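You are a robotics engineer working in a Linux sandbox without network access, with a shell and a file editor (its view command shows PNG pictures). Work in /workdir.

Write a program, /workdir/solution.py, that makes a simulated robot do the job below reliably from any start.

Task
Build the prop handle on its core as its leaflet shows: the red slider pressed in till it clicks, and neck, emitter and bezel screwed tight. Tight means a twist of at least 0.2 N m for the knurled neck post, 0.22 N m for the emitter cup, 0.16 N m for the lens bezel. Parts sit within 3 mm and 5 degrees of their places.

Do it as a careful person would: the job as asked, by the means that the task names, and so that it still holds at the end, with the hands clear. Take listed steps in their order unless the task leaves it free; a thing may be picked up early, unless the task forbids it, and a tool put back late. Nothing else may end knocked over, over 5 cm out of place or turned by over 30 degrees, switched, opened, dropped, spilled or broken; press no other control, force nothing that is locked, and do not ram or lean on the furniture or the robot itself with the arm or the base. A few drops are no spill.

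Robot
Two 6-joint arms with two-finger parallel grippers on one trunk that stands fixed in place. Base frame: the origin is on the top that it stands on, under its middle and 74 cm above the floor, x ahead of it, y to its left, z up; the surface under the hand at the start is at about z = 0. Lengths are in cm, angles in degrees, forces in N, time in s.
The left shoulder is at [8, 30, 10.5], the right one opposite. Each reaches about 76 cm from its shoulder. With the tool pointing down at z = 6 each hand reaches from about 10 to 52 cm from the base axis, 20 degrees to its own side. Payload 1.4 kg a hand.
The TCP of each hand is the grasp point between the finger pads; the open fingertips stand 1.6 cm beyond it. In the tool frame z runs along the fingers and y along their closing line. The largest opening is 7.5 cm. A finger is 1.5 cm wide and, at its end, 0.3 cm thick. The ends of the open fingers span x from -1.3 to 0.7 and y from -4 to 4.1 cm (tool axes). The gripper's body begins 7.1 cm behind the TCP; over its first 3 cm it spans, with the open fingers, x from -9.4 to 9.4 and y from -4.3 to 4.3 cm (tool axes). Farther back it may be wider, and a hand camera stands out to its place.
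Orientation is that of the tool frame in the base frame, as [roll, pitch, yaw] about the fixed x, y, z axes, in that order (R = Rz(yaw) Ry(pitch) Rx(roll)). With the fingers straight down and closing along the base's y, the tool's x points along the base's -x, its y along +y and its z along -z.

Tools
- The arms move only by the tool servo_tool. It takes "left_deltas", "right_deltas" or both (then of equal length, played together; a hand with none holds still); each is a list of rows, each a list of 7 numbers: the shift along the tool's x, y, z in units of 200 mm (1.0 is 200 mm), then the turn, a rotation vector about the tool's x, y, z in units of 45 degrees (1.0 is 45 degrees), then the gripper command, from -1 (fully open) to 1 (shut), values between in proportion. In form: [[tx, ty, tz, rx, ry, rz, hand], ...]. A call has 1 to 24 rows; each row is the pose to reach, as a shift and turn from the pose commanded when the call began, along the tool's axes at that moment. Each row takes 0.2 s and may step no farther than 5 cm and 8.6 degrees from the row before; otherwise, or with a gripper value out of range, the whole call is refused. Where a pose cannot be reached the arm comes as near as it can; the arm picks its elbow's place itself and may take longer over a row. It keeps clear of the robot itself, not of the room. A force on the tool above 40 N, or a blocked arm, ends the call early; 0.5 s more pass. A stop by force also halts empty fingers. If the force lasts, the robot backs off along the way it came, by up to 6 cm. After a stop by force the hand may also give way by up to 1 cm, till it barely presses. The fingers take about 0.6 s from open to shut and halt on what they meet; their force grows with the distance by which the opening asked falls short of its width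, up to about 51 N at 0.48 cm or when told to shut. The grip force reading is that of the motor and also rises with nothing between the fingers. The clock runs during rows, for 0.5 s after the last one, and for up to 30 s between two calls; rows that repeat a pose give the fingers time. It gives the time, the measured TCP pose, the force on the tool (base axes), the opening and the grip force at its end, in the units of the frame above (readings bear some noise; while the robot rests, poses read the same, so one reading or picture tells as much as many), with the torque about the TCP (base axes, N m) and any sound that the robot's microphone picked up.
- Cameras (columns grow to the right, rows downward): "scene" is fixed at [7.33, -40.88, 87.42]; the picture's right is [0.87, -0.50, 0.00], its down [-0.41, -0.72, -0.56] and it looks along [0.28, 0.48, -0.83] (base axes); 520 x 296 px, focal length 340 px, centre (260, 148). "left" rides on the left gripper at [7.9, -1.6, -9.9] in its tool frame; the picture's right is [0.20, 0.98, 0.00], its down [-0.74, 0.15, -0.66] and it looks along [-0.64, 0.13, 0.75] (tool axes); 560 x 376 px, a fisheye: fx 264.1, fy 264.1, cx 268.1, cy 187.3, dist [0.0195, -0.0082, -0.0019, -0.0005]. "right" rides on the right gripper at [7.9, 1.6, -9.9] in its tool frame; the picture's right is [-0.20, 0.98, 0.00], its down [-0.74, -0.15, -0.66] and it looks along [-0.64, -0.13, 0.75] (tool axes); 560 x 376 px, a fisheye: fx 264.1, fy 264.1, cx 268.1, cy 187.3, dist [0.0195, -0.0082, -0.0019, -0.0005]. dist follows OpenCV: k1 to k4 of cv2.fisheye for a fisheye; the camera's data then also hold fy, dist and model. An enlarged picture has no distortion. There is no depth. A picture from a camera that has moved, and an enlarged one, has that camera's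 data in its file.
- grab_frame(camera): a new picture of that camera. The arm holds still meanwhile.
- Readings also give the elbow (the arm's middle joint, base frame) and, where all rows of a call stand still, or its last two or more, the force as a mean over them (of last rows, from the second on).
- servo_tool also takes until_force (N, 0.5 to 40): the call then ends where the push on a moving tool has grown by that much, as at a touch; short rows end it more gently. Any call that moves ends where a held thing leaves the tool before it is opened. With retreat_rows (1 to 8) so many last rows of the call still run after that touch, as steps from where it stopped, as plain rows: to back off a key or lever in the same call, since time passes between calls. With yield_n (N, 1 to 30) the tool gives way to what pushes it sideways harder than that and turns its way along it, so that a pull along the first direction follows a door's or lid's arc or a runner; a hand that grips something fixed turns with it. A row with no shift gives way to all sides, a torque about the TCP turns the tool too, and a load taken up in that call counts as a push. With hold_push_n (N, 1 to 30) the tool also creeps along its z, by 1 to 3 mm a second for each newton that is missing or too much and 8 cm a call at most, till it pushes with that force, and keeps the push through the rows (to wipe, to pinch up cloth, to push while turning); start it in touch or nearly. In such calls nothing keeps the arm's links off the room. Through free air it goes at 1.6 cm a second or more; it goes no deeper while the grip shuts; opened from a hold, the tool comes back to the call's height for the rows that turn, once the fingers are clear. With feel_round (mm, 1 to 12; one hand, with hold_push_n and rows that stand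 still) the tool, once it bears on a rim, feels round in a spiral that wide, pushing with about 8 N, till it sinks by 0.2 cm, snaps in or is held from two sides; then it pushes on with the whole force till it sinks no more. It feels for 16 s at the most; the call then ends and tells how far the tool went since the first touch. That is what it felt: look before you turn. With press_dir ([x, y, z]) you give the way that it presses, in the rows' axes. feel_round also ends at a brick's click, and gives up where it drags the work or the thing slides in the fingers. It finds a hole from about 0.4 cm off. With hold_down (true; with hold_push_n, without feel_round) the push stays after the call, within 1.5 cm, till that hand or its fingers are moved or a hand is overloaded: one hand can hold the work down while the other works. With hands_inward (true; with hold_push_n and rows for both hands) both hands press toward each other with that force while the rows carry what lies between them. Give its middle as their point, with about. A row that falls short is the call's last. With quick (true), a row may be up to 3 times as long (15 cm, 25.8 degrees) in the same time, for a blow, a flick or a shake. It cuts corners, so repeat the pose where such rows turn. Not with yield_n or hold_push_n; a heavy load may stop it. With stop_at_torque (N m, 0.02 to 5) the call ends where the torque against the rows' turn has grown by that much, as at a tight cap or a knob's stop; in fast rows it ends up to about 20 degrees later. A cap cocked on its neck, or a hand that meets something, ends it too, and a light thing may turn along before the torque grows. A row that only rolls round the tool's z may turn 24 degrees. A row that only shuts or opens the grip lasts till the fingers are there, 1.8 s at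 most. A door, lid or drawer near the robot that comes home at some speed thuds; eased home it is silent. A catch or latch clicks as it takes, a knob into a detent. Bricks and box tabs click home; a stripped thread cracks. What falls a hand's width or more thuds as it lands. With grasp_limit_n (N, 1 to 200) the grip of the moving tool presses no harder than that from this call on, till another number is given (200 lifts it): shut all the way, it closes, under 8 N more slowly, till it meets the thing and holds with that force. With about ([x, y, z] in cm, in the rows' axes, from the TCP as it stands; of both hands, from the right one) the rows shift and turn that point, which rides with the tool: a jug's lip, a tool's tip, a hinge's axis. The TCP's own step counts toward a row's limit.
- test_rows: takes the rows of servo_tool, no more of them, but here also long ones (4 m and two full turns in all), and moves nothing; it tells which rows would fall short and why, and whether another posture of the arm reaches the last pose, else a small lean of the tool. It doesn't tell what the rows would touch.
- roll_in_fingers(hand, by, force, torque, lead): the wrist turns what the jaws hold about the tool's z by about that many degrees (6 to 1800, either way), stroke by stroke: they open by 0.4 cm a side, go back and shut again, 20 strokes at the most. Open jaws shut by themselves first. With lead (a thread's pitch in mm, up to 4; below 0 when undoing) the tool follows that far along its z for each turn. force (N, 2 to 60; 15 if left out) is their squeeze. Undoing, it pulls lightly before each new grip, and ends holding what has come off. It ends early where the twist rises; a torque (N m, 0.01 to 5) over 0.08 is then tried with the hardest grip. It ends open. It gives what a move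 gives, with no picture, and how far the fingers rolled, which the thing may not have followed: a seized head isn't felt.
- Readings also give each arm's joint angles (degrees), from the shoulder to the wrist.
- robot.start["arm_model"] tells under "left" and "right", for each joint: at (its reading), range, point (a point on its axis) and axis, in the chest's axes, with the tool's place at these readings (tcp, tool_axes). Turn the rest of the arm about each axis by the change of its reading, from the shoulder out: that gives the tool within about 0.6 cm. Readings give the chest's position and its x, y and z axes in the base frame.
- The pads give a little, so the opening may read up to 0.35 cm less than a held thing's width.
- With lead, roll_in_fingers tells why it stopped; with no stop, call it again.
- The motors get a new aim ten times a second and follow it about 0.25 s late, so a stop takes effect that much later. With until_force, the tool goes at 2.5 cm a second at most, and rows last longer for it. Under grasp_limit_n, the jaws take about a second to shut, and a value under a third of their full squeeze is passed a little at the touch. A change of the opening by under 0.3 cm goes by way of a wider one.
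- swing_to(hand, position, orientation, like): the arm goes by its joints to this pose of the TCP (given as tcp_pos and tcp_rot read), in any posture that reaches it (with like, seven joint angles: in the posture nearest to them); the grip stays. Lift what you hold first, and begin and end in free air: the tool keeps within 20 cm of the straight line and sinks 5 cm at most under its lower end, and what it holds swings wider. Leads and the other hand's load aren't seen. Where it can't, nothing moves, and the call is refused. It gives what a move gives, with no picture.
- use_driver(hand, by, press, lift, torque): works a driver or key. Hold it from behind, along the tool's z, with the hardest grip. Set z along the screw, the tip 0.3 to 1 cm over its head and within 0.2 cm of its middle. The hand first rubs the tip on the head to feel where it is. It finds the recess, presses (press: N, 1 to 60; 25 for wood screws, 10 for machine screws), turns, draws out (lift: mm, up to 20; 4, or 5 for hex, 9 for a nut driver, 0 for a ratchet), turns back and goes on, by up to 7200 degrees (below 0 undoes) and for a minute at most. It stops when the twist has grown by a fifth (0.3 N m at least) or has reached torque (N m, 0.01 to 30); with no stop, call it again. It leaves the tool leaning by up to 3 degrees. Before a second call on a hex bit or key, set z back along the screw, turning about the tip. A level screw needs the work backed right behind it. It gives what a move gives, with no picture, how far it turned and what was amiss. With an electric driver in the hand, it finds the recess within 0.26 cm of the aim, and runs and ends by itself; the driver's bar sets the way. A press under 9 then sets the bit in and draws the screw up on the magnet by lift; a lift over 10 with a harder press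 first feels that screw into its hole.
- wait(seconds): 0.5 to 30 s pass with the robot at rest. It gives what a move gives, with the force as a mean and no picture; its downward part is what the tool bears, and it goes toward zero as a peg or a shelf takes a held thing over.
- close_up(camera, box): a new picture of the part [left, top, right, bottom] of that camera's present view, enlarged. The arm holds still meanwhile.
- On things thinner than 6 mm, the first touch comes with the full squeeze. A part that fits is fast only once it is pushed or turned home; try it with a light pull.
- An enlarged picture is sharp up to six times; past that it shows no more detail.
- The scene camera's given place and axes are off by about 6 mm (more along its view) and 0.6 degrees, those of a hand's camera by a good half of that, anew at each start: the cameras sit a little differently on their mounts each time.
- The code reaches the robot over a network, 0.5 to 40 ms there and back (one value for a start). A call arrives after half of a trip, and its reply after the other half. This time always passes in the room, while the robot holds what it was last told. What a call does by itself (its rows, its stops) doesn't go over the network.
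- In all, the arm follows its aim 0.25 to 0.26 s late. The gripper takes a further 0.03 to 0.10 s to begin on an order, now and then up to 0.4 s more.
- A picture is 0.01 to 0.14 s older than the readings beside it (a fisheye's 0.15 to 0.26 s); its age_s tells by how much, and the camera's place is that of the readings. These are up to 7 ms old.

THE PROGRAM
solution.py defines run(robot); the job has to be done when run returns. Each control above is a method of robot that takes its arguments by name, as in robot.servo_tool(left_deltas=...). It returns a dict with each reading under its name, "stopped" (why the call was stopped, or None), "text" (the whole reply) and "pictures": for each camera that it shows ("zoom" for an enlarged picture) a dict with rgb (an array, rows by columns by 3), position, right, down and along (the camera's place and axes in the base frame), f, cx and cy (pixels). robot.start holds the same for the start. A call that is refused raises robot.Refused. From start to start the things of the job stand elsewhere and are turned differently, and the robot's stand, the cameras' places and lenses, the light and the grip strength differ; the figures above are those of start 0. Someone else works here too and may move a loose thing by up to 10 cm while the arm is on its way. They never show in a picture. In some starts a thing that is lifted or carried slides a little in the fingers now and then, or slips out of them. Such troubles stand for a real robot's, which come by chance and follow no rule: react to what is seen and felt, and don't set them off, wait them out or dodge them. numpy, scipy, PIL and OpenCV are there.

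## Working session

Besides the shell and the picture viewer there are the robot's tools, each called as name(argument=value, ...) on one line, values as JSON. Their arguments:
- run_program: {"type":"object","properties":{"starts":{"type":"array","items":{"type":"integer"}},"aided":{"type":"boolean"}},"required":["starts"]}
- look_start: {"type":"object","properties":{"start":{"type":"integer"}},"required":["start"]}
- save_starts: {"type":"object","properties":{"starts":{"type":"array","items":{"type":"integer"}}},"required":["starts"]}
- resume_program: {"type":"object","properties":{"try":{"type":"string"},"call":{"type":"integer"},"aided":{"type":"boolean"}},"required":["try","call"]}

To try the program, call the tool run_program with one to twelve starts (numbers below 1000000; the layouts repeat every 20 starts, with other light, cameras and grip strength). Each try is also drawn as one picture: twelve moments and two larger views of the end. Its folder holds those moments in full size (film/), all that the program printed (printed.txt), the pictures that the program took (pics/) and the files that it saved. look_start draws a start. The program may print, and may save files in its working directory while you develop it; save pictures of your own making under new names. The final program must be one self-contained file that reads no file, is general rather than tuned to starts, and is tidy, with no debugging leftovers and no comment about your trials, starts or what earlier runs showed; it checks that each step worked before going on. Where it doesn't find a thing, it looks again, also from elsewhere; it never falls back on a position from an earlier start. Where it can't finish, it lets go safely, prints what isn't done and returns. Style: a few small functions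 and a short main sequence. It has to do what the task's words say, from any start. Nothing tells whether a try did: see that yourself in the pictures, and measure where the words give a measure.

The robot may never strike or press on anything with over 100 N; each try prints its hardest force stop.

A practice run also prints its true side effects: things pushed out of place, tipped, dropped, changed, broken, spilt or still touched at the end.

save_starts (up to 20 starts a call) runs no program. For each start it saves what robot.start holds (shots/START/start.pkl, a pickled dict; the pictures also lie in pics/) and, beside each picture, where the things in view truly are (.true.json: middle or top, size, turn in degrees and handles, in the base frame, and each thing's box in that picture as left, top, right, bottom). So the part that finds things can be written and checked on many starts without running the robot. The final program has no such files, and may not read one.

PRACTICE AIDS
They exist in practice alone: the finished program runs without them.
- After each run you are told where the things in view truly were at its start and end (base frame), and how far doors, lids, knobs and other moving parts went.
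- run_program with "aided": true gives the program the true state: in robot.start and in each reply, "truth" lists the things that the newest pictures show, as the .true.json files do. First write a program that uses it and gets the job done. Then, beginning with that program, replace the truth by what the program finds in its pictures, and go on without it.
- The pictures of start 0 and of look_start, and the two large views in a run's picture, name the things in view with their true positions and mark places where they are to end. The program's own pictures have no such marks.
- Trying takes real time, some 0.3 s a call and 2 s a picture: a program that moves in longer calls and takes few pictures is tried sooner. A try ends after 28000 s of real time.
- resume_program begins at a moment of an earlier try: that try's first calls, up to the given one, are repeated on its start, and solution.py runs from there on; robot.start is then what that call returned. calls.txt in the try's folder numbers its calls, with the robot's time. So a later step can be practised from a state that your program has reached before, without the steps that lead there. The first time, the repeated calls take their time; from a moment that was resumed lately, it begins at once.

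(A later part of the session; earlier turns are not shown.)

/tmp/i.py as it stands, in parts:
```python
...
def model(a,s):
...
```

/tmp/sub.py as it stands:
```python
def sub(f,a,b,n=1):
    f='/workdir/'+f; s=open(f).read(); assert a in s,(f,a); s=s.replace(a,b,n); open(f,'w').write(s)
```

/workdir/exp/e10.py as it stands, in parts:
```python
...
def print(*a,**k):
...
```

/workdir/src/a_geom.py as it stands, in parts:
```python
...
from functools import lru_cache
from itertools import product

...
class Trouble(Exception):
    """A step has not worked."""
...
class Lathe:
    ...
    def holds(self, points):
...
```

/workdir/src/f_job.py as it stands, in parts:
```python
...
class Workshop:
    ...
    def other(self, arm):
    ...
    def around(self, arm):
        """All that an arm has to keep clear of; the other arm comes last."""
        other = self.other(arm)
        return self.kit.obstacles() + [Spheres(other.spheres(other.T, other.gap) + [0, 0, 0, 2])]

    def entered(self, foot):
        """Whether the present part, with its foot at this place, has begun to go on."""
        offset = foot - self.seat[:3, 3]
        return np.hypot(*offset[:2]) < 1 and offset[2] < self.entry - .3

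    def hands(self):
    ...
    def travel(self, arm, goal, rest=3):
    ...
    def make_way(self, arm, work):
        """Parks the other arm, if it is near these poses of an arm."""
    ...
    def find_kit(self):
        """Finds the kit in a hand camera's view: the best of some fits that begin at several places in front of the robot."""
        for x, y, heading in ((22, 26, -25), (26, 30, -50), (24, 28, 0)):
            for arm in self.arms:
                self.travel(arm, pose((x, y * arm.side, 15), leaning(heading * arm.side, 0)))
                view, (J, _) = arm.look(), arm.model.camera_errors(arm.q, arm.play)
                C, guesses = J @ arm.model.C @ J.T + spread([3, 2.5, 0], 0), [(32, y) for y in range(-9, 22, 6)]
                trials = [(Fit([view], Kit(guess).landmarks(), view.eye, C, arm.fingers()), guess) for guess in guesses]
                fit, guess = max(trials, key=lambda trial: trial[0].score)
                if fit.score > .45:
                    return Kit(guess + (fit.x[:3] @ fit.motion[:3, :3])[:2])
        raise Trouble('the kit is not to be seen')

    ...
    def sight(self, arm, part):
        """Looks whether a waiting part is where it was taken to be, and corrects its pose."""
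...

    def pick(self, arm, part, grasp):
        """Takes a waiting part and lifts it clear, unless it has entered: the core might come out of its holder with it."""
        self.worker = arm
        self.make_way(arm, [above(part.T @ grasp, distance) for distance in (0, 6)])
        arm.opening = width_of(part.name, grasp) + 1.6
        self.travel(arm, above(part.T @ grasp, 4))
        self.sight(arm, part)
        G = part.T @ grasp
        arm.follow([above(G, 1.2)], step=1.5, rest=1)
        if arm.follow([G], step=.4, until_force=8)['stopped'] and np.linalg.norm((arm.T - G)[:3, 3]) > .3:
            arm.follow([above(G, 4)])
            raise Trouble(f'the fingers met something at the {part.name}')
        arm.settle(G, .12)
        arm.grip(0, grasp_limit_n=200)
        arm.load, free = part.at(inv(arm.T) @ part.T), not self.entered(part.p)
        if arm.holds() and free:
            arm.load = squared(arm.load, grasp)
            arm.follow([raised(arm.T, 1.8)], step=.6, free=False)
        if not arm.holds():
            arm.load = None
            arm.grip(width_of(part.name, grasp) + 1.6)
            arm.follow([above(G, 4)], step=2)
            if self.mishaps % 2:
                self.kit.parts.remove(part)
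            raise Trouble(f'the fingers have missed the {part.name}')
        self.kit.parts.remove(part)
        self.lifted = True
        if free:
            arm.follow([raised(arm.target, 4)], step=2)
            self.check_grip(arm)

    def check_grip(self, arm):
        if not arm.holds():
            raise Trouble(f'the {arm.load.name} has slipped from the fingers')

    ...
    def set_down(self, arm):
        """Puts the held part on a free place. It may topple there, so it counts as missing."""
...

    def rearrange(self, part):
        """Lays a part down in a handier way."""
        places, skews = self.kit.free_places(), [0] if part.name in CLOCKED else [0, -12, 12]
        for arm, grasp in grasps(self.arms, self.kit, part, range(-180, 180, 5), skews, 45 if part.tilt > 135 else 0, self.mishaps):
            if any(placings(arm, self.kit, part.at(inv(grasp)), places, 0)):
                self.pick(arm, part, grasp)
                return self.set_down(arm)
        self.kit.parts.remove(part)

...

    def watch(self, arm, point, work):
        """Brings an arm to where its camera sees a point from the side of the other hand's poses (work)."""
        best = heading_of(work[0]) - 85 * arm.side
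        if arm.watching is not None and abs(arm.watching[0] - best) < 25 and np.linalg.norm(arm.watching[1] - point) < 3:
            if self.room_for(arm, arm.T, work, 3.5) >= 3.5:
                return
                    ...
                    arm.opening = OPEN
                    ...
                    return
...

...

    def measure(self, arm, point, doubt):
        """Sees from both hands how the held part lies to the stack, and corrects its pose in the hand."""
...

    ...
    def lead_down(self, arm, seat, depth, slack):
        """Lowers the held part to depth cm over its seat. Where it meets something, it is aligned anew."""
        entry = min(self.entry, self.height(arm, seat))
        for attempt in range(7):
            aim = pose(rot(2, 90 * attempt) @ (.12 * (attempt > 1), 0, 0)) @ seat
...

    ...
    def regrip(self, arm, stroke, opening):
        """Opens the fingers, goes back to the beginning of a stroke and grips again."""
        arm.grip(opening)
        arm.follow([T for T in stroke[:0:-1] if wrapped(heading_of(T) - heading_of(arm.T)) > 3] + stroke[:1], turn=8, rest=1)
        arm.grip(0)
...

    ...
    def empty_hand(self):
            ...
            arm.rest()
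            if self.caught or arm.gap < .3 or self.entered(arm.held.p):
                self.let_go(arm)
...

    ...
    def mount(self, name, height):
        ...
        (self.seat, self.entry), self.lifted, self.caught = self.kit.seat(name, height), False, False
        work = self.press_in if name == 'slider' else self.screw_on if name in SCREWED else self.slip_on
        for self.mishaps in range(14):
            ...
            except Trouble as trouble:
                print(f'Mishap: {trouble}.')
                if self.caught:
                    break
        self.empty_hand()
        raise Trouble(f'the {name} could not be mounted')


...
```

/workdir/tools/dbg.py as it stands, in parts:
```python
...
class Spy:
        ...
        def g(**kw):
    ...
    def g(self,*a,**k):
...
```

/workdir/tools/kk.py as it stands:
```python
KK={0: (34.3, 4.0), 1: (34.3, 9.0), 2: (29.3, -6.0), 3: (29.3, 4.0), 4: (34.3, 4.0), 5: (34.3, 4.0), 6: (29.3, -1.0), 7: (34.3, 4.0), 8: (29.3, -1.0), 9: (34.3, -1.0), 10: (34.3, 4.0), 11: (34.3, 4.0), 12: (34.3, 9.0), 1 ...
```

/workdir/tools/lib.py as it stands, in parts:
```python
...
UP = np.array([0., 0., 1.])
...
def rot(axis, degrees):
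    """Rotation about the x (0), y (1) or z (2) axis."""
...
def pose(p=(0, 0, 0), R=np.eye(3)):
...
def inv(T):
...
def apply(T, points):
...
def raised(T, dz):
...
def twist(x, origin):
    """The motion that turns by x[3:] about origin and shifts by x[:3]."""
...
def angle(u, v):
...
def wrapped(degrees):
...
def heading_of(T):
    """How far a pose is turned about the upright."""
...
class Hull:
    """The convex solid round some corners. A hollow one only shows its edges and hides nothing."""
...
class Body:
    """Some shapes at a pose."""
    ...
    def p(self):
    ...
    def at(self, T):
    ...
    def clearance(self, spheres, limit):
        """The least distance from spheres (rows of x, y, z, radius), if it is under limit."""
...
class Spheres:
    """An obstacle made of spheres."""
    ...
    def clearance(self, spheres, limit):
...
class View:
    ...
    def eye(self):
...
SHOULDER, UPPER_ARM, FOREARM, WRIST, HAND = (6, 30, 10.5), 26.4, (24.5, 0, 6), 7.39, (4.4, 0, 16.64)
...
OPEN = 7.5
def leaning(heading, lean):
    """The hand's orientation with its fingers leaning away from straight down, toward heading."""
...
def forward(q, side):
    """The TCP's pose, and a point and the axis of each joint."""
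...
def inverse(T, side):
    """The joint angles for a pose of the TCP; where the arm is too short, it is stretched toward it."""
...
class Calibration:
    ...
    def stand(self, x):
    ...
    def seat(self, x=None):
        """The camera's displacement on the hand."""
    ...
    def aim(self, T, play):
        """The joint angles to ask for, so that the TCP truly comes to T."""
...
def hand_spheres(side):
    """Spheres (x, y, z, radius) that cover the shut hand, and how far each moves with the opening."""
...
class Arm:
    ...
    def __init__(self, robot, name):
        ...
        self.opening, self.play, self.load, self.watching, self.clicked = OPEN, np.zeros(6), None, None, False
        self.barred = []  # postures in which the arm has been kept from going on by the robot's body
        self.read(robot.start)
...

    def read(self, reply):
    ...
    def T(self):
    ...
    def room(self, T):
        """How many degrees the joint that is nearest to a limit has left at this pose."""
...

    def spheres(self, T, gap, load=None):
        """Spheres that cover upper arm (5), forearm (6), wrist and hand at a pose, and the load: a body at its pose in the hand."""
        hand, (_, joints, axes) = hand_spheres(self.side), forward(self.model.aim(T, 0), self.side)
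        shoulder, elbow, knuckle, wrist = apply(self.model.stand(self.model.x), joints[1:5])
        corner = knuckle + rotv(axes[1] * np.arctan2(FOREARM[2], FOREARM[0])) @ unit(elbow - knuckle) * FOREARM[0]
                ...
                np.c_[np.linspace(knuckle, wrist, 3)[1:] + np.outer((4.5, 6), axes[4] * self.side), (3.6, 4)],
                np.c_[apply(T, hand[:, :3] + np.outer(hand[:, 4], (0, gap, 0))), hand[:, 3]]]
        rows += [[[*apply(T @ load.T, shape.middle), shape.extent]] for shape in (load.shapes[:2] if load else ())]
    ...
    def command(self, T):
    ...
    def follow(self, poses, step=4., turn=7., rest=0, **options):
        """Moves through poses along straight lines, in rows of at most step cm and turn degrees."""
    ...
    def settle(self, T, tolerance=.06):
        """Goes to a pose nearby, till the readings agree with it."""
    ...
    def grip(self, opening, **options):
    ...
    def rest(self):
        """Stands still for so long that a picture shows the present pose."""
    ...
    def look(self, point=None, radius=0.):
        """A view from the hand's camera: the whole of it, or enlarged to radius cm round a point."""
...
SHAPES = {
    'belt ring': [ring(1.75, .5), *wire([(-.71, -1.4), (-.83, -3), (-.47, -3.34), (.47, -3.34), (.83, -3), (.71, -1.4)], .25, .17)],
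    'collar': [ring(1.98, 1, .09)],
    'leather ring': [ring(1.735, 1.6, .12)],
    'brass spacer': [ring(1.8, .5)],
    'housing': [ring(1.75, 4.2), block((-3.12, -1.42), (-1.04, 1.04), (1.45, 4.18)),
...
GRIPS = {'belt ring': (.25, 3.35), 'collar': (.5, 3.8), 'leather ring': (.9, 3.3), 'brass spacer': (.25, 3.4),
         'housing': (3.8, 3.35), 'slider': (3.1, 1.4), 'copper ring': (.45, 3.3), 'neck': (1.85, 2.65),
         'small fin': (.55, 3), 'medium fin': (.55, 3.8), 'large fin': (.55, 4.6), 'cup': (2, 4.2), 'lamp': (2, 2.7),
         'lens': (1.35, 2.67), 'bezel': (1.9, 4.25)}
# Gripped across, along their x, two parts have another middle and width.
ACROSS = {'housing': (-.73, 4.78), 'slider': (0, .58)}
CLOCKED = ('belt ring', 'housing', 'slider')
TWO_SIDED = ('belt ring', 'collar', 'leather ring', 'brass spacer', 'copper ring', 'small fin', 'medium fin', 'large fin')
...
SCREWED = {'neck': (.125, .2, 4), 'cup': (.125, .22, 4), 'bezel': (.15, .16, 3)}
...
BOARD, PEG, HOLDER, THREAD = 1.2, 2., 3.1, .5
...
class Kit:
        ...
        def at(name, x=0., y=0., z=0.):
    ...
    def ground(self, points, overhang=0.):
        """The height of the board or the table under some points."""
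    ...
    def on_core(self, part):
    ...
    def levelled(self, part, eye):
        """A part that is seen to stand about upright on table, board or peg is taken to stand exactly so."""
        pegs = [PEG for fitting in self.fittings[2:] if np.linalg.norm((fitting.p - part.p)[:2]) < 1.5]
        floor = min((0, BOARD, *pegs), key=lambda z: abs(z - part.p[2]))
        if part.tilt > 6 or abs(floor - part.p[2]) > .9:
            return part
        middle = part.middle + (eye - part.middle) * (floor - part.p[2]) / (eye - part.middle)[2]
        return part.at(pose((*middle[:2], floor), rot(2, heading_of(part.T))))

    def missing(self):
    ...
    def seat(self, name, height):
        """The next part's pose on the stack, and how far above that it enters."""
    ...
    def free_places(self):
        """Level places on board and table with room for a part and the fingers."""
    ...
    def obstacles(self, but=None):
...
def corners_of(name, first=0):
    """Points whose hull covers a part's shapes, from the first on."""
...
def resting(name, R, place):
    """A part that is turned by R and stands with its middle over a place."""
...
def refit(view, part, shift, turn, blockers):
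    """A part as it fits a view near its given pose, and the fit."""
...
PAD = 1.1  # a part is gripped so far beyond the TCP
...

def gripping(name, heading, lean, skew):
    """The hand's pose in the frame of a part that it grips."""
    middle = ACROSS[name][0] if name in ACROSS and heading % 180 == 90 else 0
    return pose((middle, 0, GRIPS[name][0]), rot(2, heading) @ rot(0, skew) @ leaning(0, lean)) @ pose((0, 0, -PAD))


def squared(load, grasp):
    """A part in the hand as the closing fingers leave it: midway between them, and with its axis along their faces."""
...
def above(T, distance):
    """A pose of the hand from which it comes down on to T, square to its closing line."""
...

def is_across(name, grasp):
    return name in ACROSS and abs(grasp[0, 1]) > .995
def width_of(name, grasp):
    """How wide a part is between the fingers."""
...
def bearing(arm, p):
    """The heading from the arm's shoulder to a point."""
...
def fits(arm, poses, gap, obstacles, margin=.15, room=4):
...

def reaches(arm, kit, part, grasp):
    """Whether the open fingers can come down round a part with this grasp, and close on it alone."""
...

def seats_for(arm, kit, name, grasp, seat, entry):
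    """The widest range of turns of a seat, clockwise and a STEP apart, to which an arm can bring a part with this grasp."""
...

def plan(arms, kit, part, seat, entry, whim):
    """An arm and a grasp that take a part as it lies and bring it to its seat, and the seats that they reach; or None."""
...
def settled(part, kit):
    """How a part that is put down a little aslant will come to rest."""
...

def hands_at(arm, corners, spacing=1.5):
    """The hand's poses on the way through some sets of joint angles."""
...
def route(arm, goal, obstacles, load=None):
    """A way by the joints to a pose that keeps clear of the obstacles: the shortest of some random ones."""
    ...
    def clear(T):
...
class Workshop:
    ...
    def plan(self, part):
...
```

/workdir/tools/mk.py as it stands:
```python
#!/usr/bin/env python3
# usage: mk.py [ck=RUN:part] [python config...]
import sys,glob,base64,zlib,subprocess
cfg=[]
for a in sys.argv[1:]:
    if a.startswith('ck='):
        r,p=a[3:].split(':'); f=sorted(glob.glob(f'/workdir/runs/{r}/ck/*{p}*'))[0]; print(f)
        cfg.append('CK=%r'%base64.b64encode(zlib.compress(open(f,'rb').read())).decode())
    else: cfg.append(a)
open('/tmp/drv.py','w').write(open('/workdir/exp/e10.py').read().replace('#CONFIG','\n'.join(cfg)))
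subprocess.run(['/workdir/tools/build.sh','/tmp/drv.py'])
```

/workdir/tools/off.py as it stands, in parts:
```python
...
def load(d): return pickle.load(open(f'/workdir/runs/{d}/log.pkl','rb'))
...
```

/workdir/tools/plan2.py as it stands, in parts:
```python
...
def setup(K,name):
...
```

```bash
cd /workdir; cat > /tmp/ed1.py <<'EOF'
import sys; sys.path.insert(0,'/tmp')
from sub import sub
# ---- arm
sub('src/c_arm.py','''    def spheres(self, T, gap, load=None):
        """Spheres that cover upper arm (5), forearm (6), wrist and hand at a pose, and the load: a body at its pose in the hand."""
        hand, (_, joints, axes) = hand_spheres(self.side), forward(self.model.aim(T, 0), self.side)
''','''    def hand(self, T, gap):
        """Spheres that cover the hand at a pose."""
        rows = hand_spheres(self.side)
        return np.c_[apply(T, rows[:, :3] + np.outer(rows[:, 4], (0, gap, 0))), rows[:, 3]]

    def spheres(self, T, gap, load=None):
        """Spheres that cover upper arm (5), forearm (6), wrist (2) and hand at a pose, and the load: a body at its pose in the hand."""
        _, joints, axes = forward(self.model.aim(T, 0), self.side)
''')
sub('src/c_arm.py','''                np.c_[apply(T, hand[:, :3] + np.outer(hand[:, 4], (0, gap, 0))), hand[:, 3]]]''','''                self.hand(T, gap)]''')
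sub('src/c_arm.py',"postures in which the arm has been kept from going on by the robot's body","postures that have proved to be out of the arm's reach")
# ---- kit
sub('src/d_kit.py','''# Gripped across,''','''# How high it is gripped by a hand that passes it on to the other one.
LOW_GRIPS = {'housing': 1.8, 'slider': .9, 'neck': .7, 'cup': 1.6, 'lamp': .7, 'lens': .9, 'bezel': .7}
# Gripped across,''')
sub('src/d_kit.py','''CLOCKED = (''','''# Which of their own directions point up when they lie on their sides.
SIDES = {'housing': [(.237, .971, 0), (.237, -.971, 0)], 'slider': [(1, 0, 0), (-1, 0, 0), (0, 1, 0), (0, -1, 0)]}
CLOCKED = (''')
sub('src/d_kit.py','''        """A part that is seen to stand about upright on table, board or peg is taken to stand exactly so."""
        pegs = [PEG for fitting in self.fittings[2:] if np.linalg.norm((fitting.p - part.p)[:2]) < 1.5]
        floor = min((0, BOARD, *pegs), key=lambda z: abs(z - part.p[2]))
        if part.tilt > 6 or abs(floor - part.p[2]) > .9:
            return part
        middle = part.middle + (eye - part.middle) * (floor - part.p[2]) / (eye - part.middle)[2]
        return part.at(pose((*middle[:2], floor), rot(2, heading_of(part.T))))
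''','''        """A part that is seen to rest about squarely on table, board or peg is taken to rest exactly so."""
        up = max(np.array([UP, *SIDES.get(part.name, ())]) @ part.T[:3, :3].T, key=lambda up: up[2])
        level = twist(np.r_[0, 0, 0, np.cross(up, UP)], part.middle) @ part.T
        foot = apply(level, corners_of(part.name))[:, 2].min()
        pegs = [PEG for fitting in self.fittings[2:] if np.linalg.norm((fitting.p - part.p)[:2]) < 1.5]
        floor = min((0, BOARD, *pegs), key=lambda z: abs(z - foot))
        if angle(up, UP) > (6 if part.tilt < 45 else 12) or abs(floor - foot) > .9:
            return part
        return part.at(pose((eye - part.middle) * (floor - foot) / (eye - part.middle)[2]) @ level)
''')
# ---- plan
sub('src/e_plan.py','''def gripping(name, heading, lean, skew):
    """The hand's pose in the frame of a part that it grips."""
    middle = ACROSS[name][0] if name in ACROSS and heading % 180 == 90 else 0
    return pose((middle, 0, GRIPS[name][0]), rot(2, heading) @ rot(0, skew) @ leaning(0, lean)) @ pose((0, 0, -PAD))
''','''def gripping(name, heading, lean, skew=0, low=False):
    """The hand's pose in the frame of a part that it grips."""
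    middle, height = ACROSS[name][0] if name in ACROSS and heading % 180 == 90 else 0, LOW_GRIPS[name] if low else GRIPS[name][0]
    return backed(pose((middle, 0, height), rot(2, heading) @ rot(0, skew) @ leaning(0, lean)), PAD)
''')
sub('src/e_plan.py','''def is_across(name, grasp):''','''def backed(T, distance):
    return T @ pose(-distance * UP)


def is_across(name, grasp):''')
s=open('/workdir/src/e_plan.py').read()
a=s.index('def reaches('); b=s.index('def seats_for(')
s=s[:a]+'''def slack(whim):
    """How much wider than a part the fingers open for it: less at every third try, in case it lies close to something."""
    return 1. if whim % 3 == 2 else 1.6


def clear_of_lug(arm, name, grasp):
    """Whether the fingers keep off the lug or loop at a part's side, unless they grip across that."""
    if name not in ('belt ring', 'housing') or is_across(name, grasp):
        return True
    lug, width = Body('lug', [Hull(corners_of(name, 1))], np.eye(4)), width_of(name, grasp)
    return all(lug.clearance(arm.hand(raised(grasp, .15), width + wider), 1.) >= margin for wider, margin in ((0, .05), (1.6, .35)))


def reaches(arm, kit, part, grasp, wider):
    """Whether the open fingers can come down round a part with this grasp, and close on it alone."""
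    G, width, others = above(part.T @ grasp, .15), width_of(part.name, grasp), kit.obstacles(part)
    return (clear_of_lug(arm, part.name, grasp) and fits(arm, [G, above(G, 2), above(G, 4)], width + wider, others, .1, 2.5)
            and fits(arm, [G], width, others, -.1, 2.5))


def grasps(arms, kit, part, leans, skews, best_slant, whim, low=False):
    """Arms and grasps with which a part can be taken as it lies: the handiest first, give or take whim."""
    options, random = [], np.random.default_rng(whim)
    for heading, lean, skew in product(range(-180, 180, 90 if part.name == 'slider' else 9), leans, skews):
        G = part.T @ gripping(part.name, heading, lean, skew, low)
        tips = apply(G, list(product((-.66, .66), np.array([-.5, .5]) * (width_of(part.name, inv(part.T) @ G) + 2.2), [1.6])))
        floors = [part.p[2] + .1 if kit.on_core(part) else kit.floor(tip, .2) for tip in tips]
        lift, slant = max(0, *(floors - tips[:, 2])), angle(G[:3, 2], -UP)
        if lift < .7 and abs(G[2, 1]) < .4 and slant < 62:
            cost = 3 * abs(slant - best_slant) + 100 * (lift + abs(G[2, 1])) + 5 * abs(skew) + 25 * (heading % 36 != 18) + 15 * (heading % 2)
            for arm in arms:
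                folded = max(0, -30 - inverse(G, arm.side)[1])
                effort = abs(wrapped(heading_of(G) - bearing(arm, part.p))) - 3 * arm.side * part.p[1] + 4 * folded
                options.append((cost + effort + 40 * whim * random.random(), arm, inv(part.T) @ above(G, lift)))
    options.sort(key=lambda option: option[0])
    return ((arm, grasp) for _, arm, grasp in options if reaches(arm, kit, part, grasp, slack(whim)))


def takings(taker, giver, load):
    """An arm and its grasps with which it can take the other arm's load: those that keep the hands well apart first."""
    held, options = inv(load.T), []
    hand = Spheres(np.concatenate([giver.hand(held, width_of(load.name, held) + wider) for wider in (0, 1.2)]))
    for heading, lean in product(range(-180, 180, 90) if load.name == 'slider' else range(-162, 180, 36), range(25, 60, 5)):
        grasp = gripping(load.name, heading, lean)
        apart = min(hand.clearance(taker.hand(backed(grasp, back), width_of(load.name, grasp) + wider), 1.)
                    for back, wider in ((0, 0), (0, 1.6), (2, 1.6), (5, 1.6)))
        if apart > .45 and clear_of_lug(taker, load.name, grasp):
            options.append((abs(lean - 40) - 40 * apart, grasp))
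    return [(taker, grasp) for _, grasp in sorted(options, key=lambda option: option[0])]


def meeting(taker, grasp, giver, load, kit, whim):
    """The giver's pose at which an arm can take its load with a grasp: low, easy for both arms and clear of all else; or None."""
    random, reach = np.random.default_rng(whim), load.T @ grasp
    places, turns = random.uniform((18, -25, 10), (45, 30, 24), (2000, 3)), Rotation.from_quat(random.normal(size=(2000, 4)))

    def strain(G):
        return G[2, 3] + 5 * (G[2, 2] + (G @ reach)[2, 2]) - min(giver.room(G), taker.room(G @ reach), 25)

    for G in sorted(map(pose, places, turns.as_matrix()), key=strain)[:60]:
        ours, theirs = taker.spheres(G @ reach, OPEN), giver.spheres(G, OPEN)
        if (min(Spheres(ours[:13]).clearance(theirs, 3), Spheres(theirs[:13]).clearance(ours, 3)) >= 3
                and giver.clearance(G, OPEN, kit.obstacles(), load) >= 2
                and all(fits(arm, [T, backed(T, 6)], OPEN, kit.obstacles(), 2, 10) for arm, T in ((giver, G), (taker, G @ reach)))):
            return G
    return None


'''+s[b:]
a=s.index('def plan('); b=s.index('def hands_at(')
s=s[:a]+'''def plans(options, kit, name, seat, entry):
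    """Those of some arms and grasps that can bring a part to its seat, with the seats that they reach."""
    hopeless = set()
    for arm, grasp in options:
        kind = arm.name, *np.round(grasp[0 if name in CLOCKED else 2, :3], 3)
        seats = [] if kind in hopeless else seats_for(arm, kit, name, grasp, seat, entry)
        if len(seats) > (10 if name in SCREWED else 0 if name in CLOCKED else 3):
            yield arm, grasp, seats
        else:
            hopeless.add(kind)


def placings(arm, kit, load, places, whim, anyhow=False):
    """A held part as an arm can put it down at some places: upright; if anyhow will do, also lying or aslant."""
    options, grasp, random, done = [], inv(load.T), np.random.default_rng(whim), set()
    for i, place in enumerate(places):
        strain = abs(np.hypot(place[0] - SHOULDER[0], place[1] - SHOULDER[1] * arm.side) - 35)
        for turn, lean in product(range(-90, 91, 30), range(-45, 46, 15)) if strain < 11 else ():
            R = leaning(bearing(arm, place) + turn, lean) @ load.T[:3, :3]
            tilt, cost = angle(R[:, 2], UP), .2 * abs(turn) + strain + 5 * whim * random.random()
            if tilt < (50 if load.name in TWO_SIDED else 25) and load.name != 'slider':
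                options.append((cost + tilt, i, R))
            elif anyhow:
                options.append((cost + 200 + abs(tilt - 90), i, R))
    for _, i, R in sorted(options, key=lambda option: option[0]):
        part = None if i in done else resting(load.name, R, places[i])
        if part and fits(arm, [raised(part.T, dz) @ grasp for dz in (.5, 4)], width_of(load.name, grasp) + 1.2, kit.obstacles(), .1):
            done.add(i)
            yield part


def upright(part, kit):
    """How a part that is put down a little aslant will come to stand."""
    return part.at(pose((*part.middle[:2], kit.ground(part.middle)), rot(2, heading_of(part.T))))


'''+s[b:]
open('/workdir/src/e_plan.py','w').write(s)
EOF
python3 /tmp/ed1.py; grep -n "reaches\|settled\|plan(" src/*.py tools/*.py /tmp/*plan.py /tmp/l6.py | grep -v lib.py
```

```text
src/b_vision.py:169:    def refine(self, x, reaches, spacing):
src/b_vision.py:171:        for reach in reaches:
src/e_plan.py:59:def reaches(arm, kit, part, grasp, wider):
src/e_plan.py:81:    return ((arm, grasp) for _, arm, grasp in options if reaches(arm, kit, part, grasp, slack(whim)))
src/f_job.py:198:        G = next((part for part in ways[:30] if self.plan(settled(part, self.kit))), ways[0]).T @ inv(arm.load.T)
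src/f_job.py:218:    def plan(self, part):
src/f_job.py:219:        return plan(self.arms, self.kit, part, self.seat, self.entry, self.mishaps)
src/f_job.py:242:        way, entered = self.plan(part), self.entered(part.p)
tools/plan2.py:17:        way=w.plan(part)
tools/plan2.py:24:        put=next((p for p in ways[:30] if w.plan(settled(p,kit))),ways[0]); part=settled(put,kit); out.append(f'{arm.name[0]}>{part.middle[:2].round()} t{put.tilt:.0f}')
tools/vis0.py:102:def fit_view(view,things,sig=(1,1,1,.1,.1,.1),reaches=(8,6,4,3,2,2)):
tools/vis0.py:104:    for reach in reaches:
tools/vis0.py:136:        v=v0.moved(x0); x,q,H=fit_view(v,S); v=v.moved(x); x,q,H=fit_view(v,S,reaches=(3,2,2)); v=v.moved(x)
tools/vis0.py:157:    v=v0.moved(best); x,q,H=fit_view(v,S,reaches=(4,3,3,2)); v=v.moved(x); x,q,H=fit_view(v,S,reaches=(2,2)); return q,v.moved(x)
/tmp/allplan.py:10:        way=w.plan(part); out.append(f'{way[0].name[0]}{180-angle(way[1][:3,2],UP):.0f}/{len(way[2])}' if way else 'NONE:'+n)
```

```bash
cd /workdir; cat > /tmp/ed2.py <<'EOF'
import sys; sys.path.insert(0,'/tmp')
from sub import sub
F='src/f_job.py'
sub(F,"return self.kit.obstacles() + [Spheres(other.spheres(other.T, other.gap) + [0, 0, 0, 2])]",
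      "return self.kit.obstacles() + [Spheres(other.spheres(other.T, other.gap, other.load) + [0, 0, 0, 2])]")
sub(F,"return np.hypot(*offset[:2]) < 1 and offset[2] < self.entry - .3","return np.hypot(*offset[:2]) < 1 and (self.caught or offset[2] < self.entry - .3)")
sub(F,'''        self.worker = arm
        self.make_way(arm, [above(part.T @ grasp, distance) for distance in (0, 6)])
        arm.opening = width_of(part.name, grasp) + 1.6
        self.travel(arm, above(part.T @ grasp, 4))
        self.sight(arm, part)
''','''        self.worker, opening = arm, width_of(part.name, grasp) + slack(self.mishaps)
        self.make_way(arm, [above(part.T @ grasp, distance) for distance in (0, 6)])
        try:
            arm.opening = opening
            self.travel(arm, above(part.T @ grasp, 4))
        except Trouble:
            arm.barred += [arm.model.aim(part.T @ grasp, 0)] * part.loose
            raise
        self.sight(arm, part)
''')
sub(F,"            arm.grip(width_of(part.name, grasp) + 1.6)\n","            arm.grip(opening)\n")
sub(F,'''        self.lifted = True
        if free:
''','''        self.lifted, self.caught = True, self.caught and not free
        if free:
''')
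sub(F,"if self.plan(settled(part, self.kit))), ways[0])","if part.tilt < 50 and self.plan(upright(part, self.kit))), ways[0])")
s=open('/workdir/'+F).read()
a=s.index('    def rearrange('); b=s.index('    def watch(')
s=s[:a]+'''    def hand_over(self, giver, G, taker, grasp):
        """Holds the part out at a pose, for the other arm to take it."""
        self.make_way(giver, [G])
        self.travel(giver, G)
        part, taker.opening = giver.held, width_of(giver.load.name, grasp) + 1.6
        self.travel(taker, backed(part.T @ grasp, 6))
        for distance, doubt in ((3, .6), (0, .2)):
            part, fit = refit(taker.look(part.middle, 4.5), part, doubt, 10 * doubt, self.hands())
            taker.rest()
            self.check_grip(giver)
            if fit.score < .35 or taker.follow([backed(part.T @ grasp, distance)], step=.5, rest=3, until_force=8)['stopped']:
                break
        else:
            taker.settle(part.T @ grasp, .12)
            taker.grip(0, grasp_limit_n=200)
        taker.load = squared(part.at(inv(taker.T) @ part.T), grasp)
        self.worker = taker if taker.holds() else giver
        spare = self.other(self.worker)
        spare.load = None
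        spare.grip(width_of(part.name, grasp) + 1.6 if spare is taker else spare.gap + 1.2)
        spare.follow([backed(spare.T, 6)], step=1.5)
        if spare is taker:
            raise Trouble(f'the {taker.name} hand has not got hold of the {part.name}')

    def pass_on(self, part):
        """Takes a part that has fallen over and hands it to the other arm. Gives that arm's plan, or None."""
        for giver, low in islice(grasps(self.arms, self.kit, part, range(-180, 180, 5), [0], 15, self.mishaps, low=True), 30):
            load = part.at(inv(low))
            for taker, grasp, seats in islice(plans(takings(self.other(giver), giver, load), self.kit, part.name, self.seat, self.entry), 2):
                G = meeting(taker, grasp, giver, load, self.kit, self.mishaps)
                if G is not None:
                    self.pick(giver, part, low)
                    self.hand_over(giver, G, taker, grasp)
                    return taker, grasp, seats
        return None

    def rearrange(self, part):
        """Stands a part on a handier place."""
        places, skews = self.kit.free_places(), [0] if part.name in CLOCKED else [0, -12, 12]
        for arm, grasp in grasps(self.arms, self.kit, part, range(-180, 180, 5), skews, 0, self.mishaps):
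            if any(placings(arm, self.kit, part.at(inv(grasp)), places, 0, anyhow=self.mishaps > 2)):
                self.pick(arm, part, grasp)
                return self.set_down(arm)
        self.kit.parts.remove(part)

    # ------------------------------------------------------------ leading a part to its seat

    def plan(self, part):
        """An arm and a grasp that take a part as it lies and bring it to its seat, and the seats that they reach; or None."""
        options = grasps(self.arms, self.kit, part, range(25, 65, 5), [0], 55 if self.kit.on_core(part) else 40, self.mishaps)
        return next(plans(options, self.kit, part.name, self.seat, self.entry), None)

'''+s[b:]
a=s.index('        way, entered = self.plan(part), self.entered(part.p)'); b=s.index('    def measure(')
s=s[:a]+'''        entered = self.entered(part.p)
        way = self.plan(part) or part.tilt > 50 and part.name in LOW_GRIPS and self.pass_on(part)
        if not way:
            if not entered:
                self.rearrange(part)
            raise Trouble(f'no grasp fits the {name} as it lay')
        (arm, grasp, seats), height = way, part.p[2] - self.seat[2, 3] if entered else self.entry
        start = raised(seats[len(seats) // 2], height)
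        work = [raised(start, dz) @ grasp for dz in (0, 4, -min(9, height))]
        self.make_way(arm, work + [arm.T] * bool(arm.load))
        if not arm.load:
            self.pick(arm, part, grasp)
        if not self.entered(part.p):
            self.travel(arm, raised(start, 2.5) @ inv(arm.load.T), rest=0)
        self.watch(self.other(arm), start[:3, 3], work)
        return arm, seats

'''+s[b:]
open('/workdir/'+F,'w').write(s)
sub(F,'''        entry = min(self.entry, self.height(arm, seat))
        for attempt''','''        entry, depth = min(self.entry, self.height(arm, seat)), min(depth, self.height(arm, seat))
        for attempt''')
sub(F,"if self.caught or arm.gap < .3 or self.entered(arm.held.p):","if arm.gap < .3 or self.entered(arm.held.p):")
sub(F,'''                print(f'Mishap: {trouble}.')
                if self.caught:
                    break
''','''                print(f'Mishap: {trouble}.')
''')
sub(F,'''        work = self.press_in if''','''        for arm in self.arms:
            arm.barred.clear()
        work = self.press_in if''')
sub('src/a_geom.py','from itertools import product','from itertools import islice, product')
EOF
python3 /tmp/ed2.py; grep -n "def bring" -A26 src/f_job.py
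```

```text
279:    def bring(self, name):
280-        """Takes a part and holds it over the stack. Gives the arm, and the seats to which it can turn the part."""
281-        part = next((part for part in self.kit.parts if part.name == name), None)
282-        if part is None:
283-            raise Trouble(f'the {name} is not to be seen')
284-        entered = self.entered(part.p)
285-        way = self.plan(part) or part.tilt > 50 and part.name in LOW_GRIPS and self.pass_on(part)
286-        if not way:
287-            if not entered:
288-                self.rearrange(part)
289-            raise Trouble(f'no grasp fits the {name} as it lay')
290-        (arm, grasp, seats), height = way, part.p[2] - self.seat[2, 3] if entered else self.entry
291-        start = raised(seats[len(seats) // 2], height)
292-        work = [raised(start, dz) @ grasp for dz in (0, 4, -min(9, height))]
293-        self.make_way(arm, work + [arm.T] * bool(arm.load))
294-        if not arm.load:
295-            self.pick(arm, part, grasp)
296-        if not self.entered(part.p):
297-            self.travel(arm, raised(start, 2.5) @ inv(arm.load.T), rest=0)
298-        self.watch(self.other(arm), start[:3, 3], work)
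299-        return arm, seats
300-
301-    def measure(self, arm, point, doubt):
302-        """Sees from both hands how the held part lies to the stack, and corrects its pose in the hand."""
303-        held, axes, blockers = arm.held, np.kron(np.eye(2), arm.T[:3, :3]), self.hands()
304-        x, C = np.zeros(6), axes @ spread(np.array([1, .4, 1]) * doubt, np.array([3, 10, 3]) * doubt) @ axes.T
305-        if held.name != 'slider' and not is_across(held.name, inv(arm.load.T)):
```

```bash
cd /workdir; cat > /tmp/ed3.py <<'EOF'
F='/workdir/src/f_job.py'
s=open(F).read()
a=s.index('    def pick('); b=s.index('    def check_grip(')
s=s[:a]+'''    def close_on(self, arm, part, grasp, way):
        """Leads the open fingers round a part, from above or behind (way), and shuts them unless they meet something."""
        G = part.T @ grasp
        arm.follow([way(G, 1.2)], step=1.5, rest=1)
        if not arm.follow([G], step=.4, until_force=8)['stopped'] or np.linalg.norm((arm.T - G)[:3, 3]) < .3:
            arm.settle(G, .12)
            arm.grip(0, grasp_limit_n=200)
        arm.load = part.at(inv(arm.T) @ part.T)

    def draw_back(self, arm, opening, T):
        arm.load = None
        arm.grip(opening)
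        arm.follow([T], step=1.5)

    def pick(self, arm, part, grasp):
        """Takes a waiting part and lifts it clear, unless it has entered: the core might come out of its holder with it."""
        self.worker, opening = arm, width_of(part.name, grasp) + slack(self.mishaps)
        self.make_way(arm, [above(part.T @ grasp, distance) for distance in (0, 6)])
        try:
            arm.opening = opening
            self.travel(arm, above(part.T @ grasp, 4))
        except Trouble:
            arm.barred += [arm.model.aim(part.T @ grasp, 0)] * part.loose
            raise
        self.sight(arm, part)
        self.close_on(arm, part, grasp, above)
        free = not self.entered(part.p)
        if arm.holds() and free:
            arm.load = squared(arm.load, grasp)
            arm.follow([raised(arm.T, 1.8)], step=.6, free=False)
        if not arm.holds():
            self.draw_back(arm, opening, above(part.T @ grasp, 4))
            if self.mishaps % 2:
                self.kit.parts.remove(part)
            raise Trouble(f'the fingers have not got hold of the {part.name}')
        self.kit.parts.remove(part)
        self.lifted, self.caught = True, self.caught and not free
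        if free:
            arm.follow([raised(arm.target, 4)], step=2)
            self.check_grip(arm)

'''+s[b:]
s=s.replace('''        arm.load = None
        arm.grip(arm.gap + 1.2)
        arm.follow([raised(G, 4)], step=1.5)
''','''        self.draw_back(arm, arm.gap + 1.2, raised(G, 4))
''')
a=s.index('    def hand_over('); b=s.index('    def pass_on(')
s=s[:a]+'''    def hand_over(self, giver, G, taker, grasp):
        """Holds the part out at a pose, where the other arm looks at it twice and takes it."""
        self.make_way(giver, [G])
        self.travel(giver, G)
        part, opening = giver.held, width_of(giver.load.name, grasp) + 1.6
        taker.opening = opening
        self.travel(taker, backed(part.T @ grasp, 6))
        for doubt in (.6, .2):
            giver.rest()
            self.check_grip(giver)
            part, fit = refit(taker.look(part.middle, 4.5), part, doubt, 10 * doubt, self.hands())
            if fit.score < .35:
                raise Trouble(f'the {part.name} is not to be seen in the hand')
            taker.follow([backed(part.T @ grasp, 3.5)], step=1.5, rest=3)
        self.close_on(taker, part, grasp, backed)
        if not taker.holds():
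            self.draw_back(taker, opening, backed(part.T @ grasp, 6))
            raise Trouble(f'the {taker.name} hand has not got hold of the {part.name}')
        self.worker, taker.load = taker, squared(taker.load, grasp)
        self.draw_back(giver, giver.gap + 1.2, backed(giver.T, 6))

'''+s[b:]
open(F,'w').write(s)
EOF
python3 /tmp/ed3.py; tools/mk.py
cat > tools/plan3.py <<'EOF'
import sys; sys.path.insert(0,'/workdir/tools'); A=sys.argv[1:]; sys.argv=sys.argv[:1]
from plan2 import *
def way(w,part):
    kit=w.kit
    for w.mishaps in range(3):
        t=time.time(); way=w.plan(part)
        if way: return f'm{w.mishaps} direct {way[0].name[0]} lean {180-angle(way[1][:3,2],UP):.0f} slant {angle((part.T@way[1])[:3,2],-UP):.0f}'
        out=[]
        w.pick=lambda arm,part,g:out.append(f'{arm.name[0]} slant {angle((part.T@g)[:3,2],-UP):.0f} roll {np.degrees(np.arcsin((part.T@g)[2,1])):.0f} lean {180-angle(g[:3,2],UP):.0f}') or setattr(arm,'load',part.at(inv(g)))
        def ho(giver,G,taker,g):
            H=G@giver.load.T@g; ap=Spheres(giver.hand(G,width_of(part.name,inv(giver.load.T)))).clearance(taker.hand(H,width_of(part.name,g)+1.6),3)
            out.append(f'at {G[:3,3].round()} slants {angle(G[:3,2],-UP):.0f} {angle(H[:3,2],-UP):.0f} room {giver.room(G):.0f} {taker.room(H):.0f} lean {180-angle(g[:3,2],UP):.0f} apart {ap:.2f}')
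            try:
                giver.commanded=giver.command(raised(part.T@inv(giver.load.T),6)); giver.gap=giver.opening=2
                taker.q=inverse(pose((26,32*taker.side,17),leaning(0,30)),taker.side); taker.commanded=taker.T
                route(giver,G,w.around(giver),giver.load); giver.q=inverse(G,giver.side); taker.gap=taker.opening=4
                route(taker,backed(H,6),w.around(taker))
            except Trouble as e: out.append(str(e))
            giver.load=None
        w.hand_over=ho
        if w.pass_on(part): return f'm{w.mishaps} '+' '.join(out)
    n=len(list(islice(grasps(w.arms,kit,part,range(-180,180,5),[0],15,0,True),5)))
    return f'NONE ({n} low grasps)'
rng=np.random.default_rng(int(A[0]))
for i in range(int(A[1])):
    K=KK[rng.integers(20)]; n=rng.choice(A[2].split(',')); w=setup(K,n); tilt=rng.choice(eval(A[3]))
    R=rot(1,tilt)
    if n=='slider': R=[rot(1,90),rot(1,90),rot(0,90)][rng.integers(3)]
    if n=='neck': R=rot(1,rng.choice([90,104]))
    if n=='housing' and tilt==90: R=rot(1,90)@rot(2,rng.choice([-1,1])*103.7)
    if n=='cup' and tilt==90: R=rot(1,rng.choice([90,49]))
    while True:
        c=np.array([rng.uniform(11,52),rng.uniform(-46,K[1]+35),0]); c[2]=w.kit.ground(c); p=resting(n,rot(2,rng.uniform(0,360))@R,c)
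        pts=np.c_[apply(p.T,corners_of(n)),np.zeros(len(corners_of(n)))]; pts=np.r_[pts,(pts+pts[::-1])/2]
        if w.kit.ground(c,2)==w.kit.ground(c,-2) and all(o.clearance(pts,0)>=-.01 for o in w.kit.obstacles(w.kit.board)): break
    t=time.time(); print(np.round(K),n,round(p.tilt),c.round(),way(w,p),round(time.time()-t),'s',flush=True)
EOF
export OMP_NUM_THREADS=1 OPENBLAS_NUM_THREADS=1
(timeout 280 python3 tools/plan3.py 1 30 housing,slider,neck '[90]' > /tmp/p1.txt 2>&1 &) ; timeout 280 python3 tools/plan3.py 2 30 cup,lamp,lens,bezel,housing '[90,180]' > /tmp/p2.txt 2>&1; sleep 2; cat /tmp/p1.txt /tmp/p2.txt
```

```text
[34. -1.] slider 90 [17. 30.  0.] NONE (1 low grasps) 1 s
[34. -1.] neck 90 [ 45. -13.   1.] m0 r slant 10 roll -0 lean 80 at [44. 11. 16.] slants 60 90 room 34 25 lean 30 apart 0.49 12 s
[34.  9.] housing 90 [23. -5.  1.] m0 r slant 24 roll 14 lean 110 at [44. 27. 14.] slants 76 63 room 25 25 lean 40 apart 0.46 7 s
[34.  4.] slider 90 [50. 16.  1.] m0 l slant 20 roll -0 lean 70 at [ 37. -10.  18.] slants 33 83 room 25 21 lean 40 apart 0.59 6 s
[34.  9.] housing 90 [51.  0.  1.] NONE (2 low grasps) 19 s
[29.  4.] slider 90 [43.  6.  1.] m0 l slant 15 roll 0 lean 105 at [33. 12. 17.] slants 44 61 room 38 51 lean 40 apart 0.45 1 s
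[29. -1.] housing 90 [ 30. -41.   1.] NONE (5 low grasps) 87 s
[34.  4.] neck 104 [17. 24.  0.] m0 l slant 17 roll 17 lean 105 at [ 31. -15.  18.] slants 84 74 room 39 15 lean 40 apart 0.66 8 s
[34.  4.] neck 104 [ 44. -30.   1.] m0 r slant 16 roll -0 lean 120 at [21.  5. 22.] slants 45 75 room 39 26 lean 25 apart 0.46 4 s
[29.  4.] housing 90 [46. 29.  1.] m0 l slant 20 roll -14 lean 75 at [44. 20. 13.] slants 54 94 room 34 30 lean 35 apart 1.17 9 s
[34.  9.] housing 90 [37. 19.  1.] m0 l slant 37 roll 14 lean 125 at [43.  7. 14.] slants 59 69 room 42 23 lean 40 apart 1.65 2 s
[34.  4.] neck 90 [ 51. -33.   1.] m1 r slant 10 roll -0 lean 80 at [ 35. -21.  14.] slants 62 55 room 26 45 lean 30 apart 0.49 13 s
[29. -1.] neck 104 [20. 21.  1.] m0 l slant 16 roll 0 lean 120 at [40.  2. 24.] slants 68 70 room 64 32 lean 25 apart 0.46 2 s
[29. -1.] neck 104 [ 39. -32.   1.] m0 r slant 24 roll -0 lean 80 at [44. 11. 16.] slants 60 90 room 34 25 lean 30 apart 0.49 41 s
[34. -1.] lamp 90 [ 44. -39.   1.] m0 direct r lean 50 slant 40 0 s
[34.  4.] housing 180 [ 19. -41.   0.] m0 r slant 15 roll 0 lean 165 at [37.  7. 21.] slants 77 89 room 53 21 lean 40 apart 2.06 8 s
[34.  4.] bezel 90 [17. -9.  0.] m1 r slant 15 roll -0 lean 75 at [ 35. -21.  14.] slants 62 63 room 26 41 lean 40 apart 0.55 67 s
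[34.  4.] housing 90 [51. 12.  1.] m0 l slant 17 roll 14 lean 80 at [22.  2. 19.] slants 43 30 room 38 15 lean 40 apart 0.71 4 s
[34.  9.] cup 90 [32. 34.  1.] m0 direct l lean 50 slant 40 0 s
[29. -1.] housing 90 [30. 10.  1.] m0 l slant 20 roll 14 lean 105 at [39. -6. 18.] slants 81 54 room 50 58 lean 40 apart 0.91 3 s
[34.  9.] lens 90 [46. 12.  1.] NONE (5 low grasps) 11 s
[34.  4.] lens 180 [46. -9.  1.] m2 r slant 15 roll -0 lean 165 at [44.  1. 14.] slants 88 51 room 27 11 lean 40 apart 1.14 88 s
[34.  4.] lens 180 [45. -4.  1.] m1 r slant 35 roll -0 lean 145 at [ 35. -21.  14.] slants 62 89 room 26 25 lean 40 apart 1.01 80 s
[34.  9.] lamp 180 [ 20. -37.   0.] m0 r slant 5 roll 0 lean 175 at [41. -4. 15.] slants 77 68 room 41 21 lean 40 apart 1.12 14 s
```

```bash
cd /workdir; export OMP_NUM_THREADS=1 OPENBLAS_NUM_THREADS=1
cat > /tmp/h1.py <<'EOF'
import sys; sys.path.insert(0,'/workdir/tools')
from plan2 import *
from collections import Counter
for K,n in (((29,-1),'housing'),((34,9),'housing'),((34,4),'neck'),((34,4),'slider'),((34,4),'lens')):
  w=setup(K,n)
  for giver in w.arms:
    taker=w.other(giver)
    for h,l in ((90,90),(90,-90),(-90,90),(-90,-90),(0,90),(0,-90),(0,180)):
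        if (n in('neck','lens') and h) or (n=='housing' and h==0): continue
        g=gripping(n,h,l,0,True); load=Body(n,SHAPES[n],inv(g)); t=time.time(); tk=takings(taker,giver,load); t1=time.time()
        ps=list(islice(plans(tk,w.kit,n,w.seat,w.entry),3)); t2=time.time(); out=[]
        for _,gr,seats in ps:
            rng=np.random.default_rng(0); c=Counter(); reach=load.T@gr
            for p,R in zip(rng.uniform((18,-25,10),(45,30,24),(1000,3)),Rotation.random(1000,rng).as_matrix()):
                G=pose(p,R)
                if giver.room(G)<10 or taker.room(G@reach)<10: continue
                c['room']+=1
                ours,theirs=taker.spheres(G@reach,OPEN),giver.spheres(G,OPEN)
                if min(Spheres(ours[:13]).clearance(theirs,3),Spheres(theirs[:13]).clearance(ours,3))<3: continue
                c['apart']+=1
                if all(fits(arm,[T,backed(T,6)],OPEN,w.kit.obstacles(),2,10) for arm,T in ((giver,G),(taker,G@reach))): c['ok']+=1
            out.append((round(heading_of(gr)),round(180-angle(gr[:3,2],UP)),c['room'],c['apart'],c['ok']))
        print(K,n,giver.name,h,l,'takings',len(tk),'%.1f %.1f'%(t1-t,t2-t1),out,flush=True)
EOF
timeout 500 python3 /tmp/h1.py
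```

```text
(29, -1) housing left 90 90 takings 2 0.1 0.0 []
(29, -1) housing left 90 -90 takings 35 0.1 0.0 [(18, 40, 3, 3, 0), (18, 35, 4, 4, 0), (18, 45, 3, 2, 0)]
(29, -1) housing left -90 90 takings 2 0.1 0.0 [(18, 30, 23, 23, 2)]
(29, -1) housing left -90 -90 takings 35 0.1 0.0 [(18, 40, 0, 0, 0), (18, 35, 0, 0, 0), (18, 45, 2, 1, 0)]
(29, -1) housing right 90 90 takings 2 0.1 0.0 []
(29, -1) housing right 90 -90 takings 35 0.1 0.0 [(-18, 40, 2, 2, 0), (-18, 45, 3, 3, 0), (-18, 50, 3, 3, 1)]
(29, -1) housing right -90 90 takings 2 0.1 0.0 []
(29, -1) housing right -90 -90 takings 35 0.1 0.0 [(-18, 40, 5, 5, 0), (-18, 45, 4, 4, 0), (-18, 50, 3, 3, 0)]
(34, 9) housing left 90 90 takings 2 0.1 0.0 []
(34, 9) housing left 90 -90 takings 35 0.1 0.0 [(18, 40, 3, 3, 0), (18, 45, 3, 2, 0), (18, 50, 2, 0, 0)]
(34, 9) housing left -90 90 takings 2 0.1 0.0 []
(34, 9) housing left -90 -90 takings 35 0.1 0.0 [(18, 40, 0, 0, 0), (18, 45, 2, 1, 0), (18, 50, 3, 2, 0)]
(34, 9) housing right 90 90 takings 2 0.1 0.0 [(-18, 30, 23, 23, 5)]
(34, 9) housing right 90 -90 takings 35 0.1 0.0 [(-18, 40, 2, 2, 0), (-18, 35, 2, 1, 0), (-18, 45, 3, 3, 0)]
(34, 9) housing right -90 90 takings 2 0.1 0.0 []
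(34, 9) housing right -90 -90 takings 35 0.1 0.0 [(-18, 40, 5, 5, 0), (-18, 35, 6, 6, 0), (-18, 45, 4, 4, 0)]
(34, 4) neck left 0 90 takings 0 0.1 0.0 []
(34, 4) neck left 0 -90 takings 14 0.1 0.2 [(-90, 40, 3, 1, 0), (90, 40, 4, 3, 0), (-90, 35, 3, 1, 0)]
(34, 4) neck left 0 180 takings 14 0.1 0.2 [(-90, 40, 0, 0, 0), (90, 40, 5, 5, 0), (-90, 35, 0, 0, 0)]
(34, 4) neck right 0 90 takings 0 0.1 0.0 []
(34, 4) neck right 0 -90 takings 14 0.1 0.2 [(-90, 40, 2, 2, 0), (90, 40, 6, 5, 0), (-90, 35, 3, 3, 0)]
(34, 4) neck right 0 180 takings 14 0.1 0.2 [(-90, 40, 1, 1, 0), (90, 40, 1, 1, 0), (-90, 35, 1, 1, 0)]
(34, 4) slider left 90 90 takings 0 0.0 0.0 []
(34, 4) slider left 90 -90 takings 21 0.0 0.0 [(90, 40, 4, 4, 0), (0, 40, 3, 1, 0), (90, 35, 4, 4, 0)]
(34, 4) slider left -90 90 takings 0 0.0 0.0 []
(34, 4) slider left -90 -90 takings 21 0.0 0.0 [(0, 40, 4, 3, 0), (0, 35, 3, 2, 0), (0, 45, 3, 3, 0)]
(34, 4) slider left 0 90 takings 0 0.0 0.0 []
(34, 4) slider left 0 -90 takings 21 0.0 0.0 [(90, 40, 4, 3, 0), (90, 45, 3, 3, 0), (0, 40, 4, 4, 0)]
(34, 4) slider left 0 180 takings 28 0.0 0.0 [(90, 40, 5, 5, 0), (0, 40, 1, 1, 0), (90, 35, 3, 3, 0)]
(34, 4) slider right 90 90 takings 0 0.0 0.0 []
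(34, 4) slider right 90 -90 takings 21 0.0 0.0 [(0, 40, 2, 2, 0), (0, 45, 3, 3, 0), (0, 50, 3, 3, 1)]
(34, 4) slider right -90 90 takings 0 0.0 0.0 []
(34, 4) slider right -90 -90 takings 21 0.0 0.0 [(-90, 40, 9, 9, 0), (0, 40, 6, 5, 0), (-90, 35, 10, 10, 0)]
(34, 4) slider right 0 90 takings 0 0.0 0.0 []
(34, 4) slider right 0 -90 takings 21 0.0 0.0 [(-90, 40, 2, 2, 0), (-90, 45, 3, 3, 0), (0, 40, 9, 9, 0)]
(34, 4) slider right 0 180 takings 28 0.0 0.0 [(-90, 40, 1, 1, 0), (0, 40, 3, 3, 0), (-90, 35, 1, 1, 0)]
(34, 4) lens left 0 90 takings 0 0.1 0.0 []
(34, 4) lens left 0 -90 takings 0 0.1 0.0 []
(34, 4) lens left 0 180 takings 14 0.1 0.2 [(-90, 45, 0, 0, 0), (90, 45, 8, 8, 0), (-90, 50, 0, 0, 0)]
(34, 4) lens right 0 90 takings 0 0.1 0.0 []
(34, 4) lens right 0 -90 takings 0 0.1 0.0 []
(34, 4) lens right 0 180 takings 14 0.1 0.2 [(-90, 40, 1, 1, 0), (90, 40, 1, 1, 0), (-90, 45, 1, 1, 0)]
```

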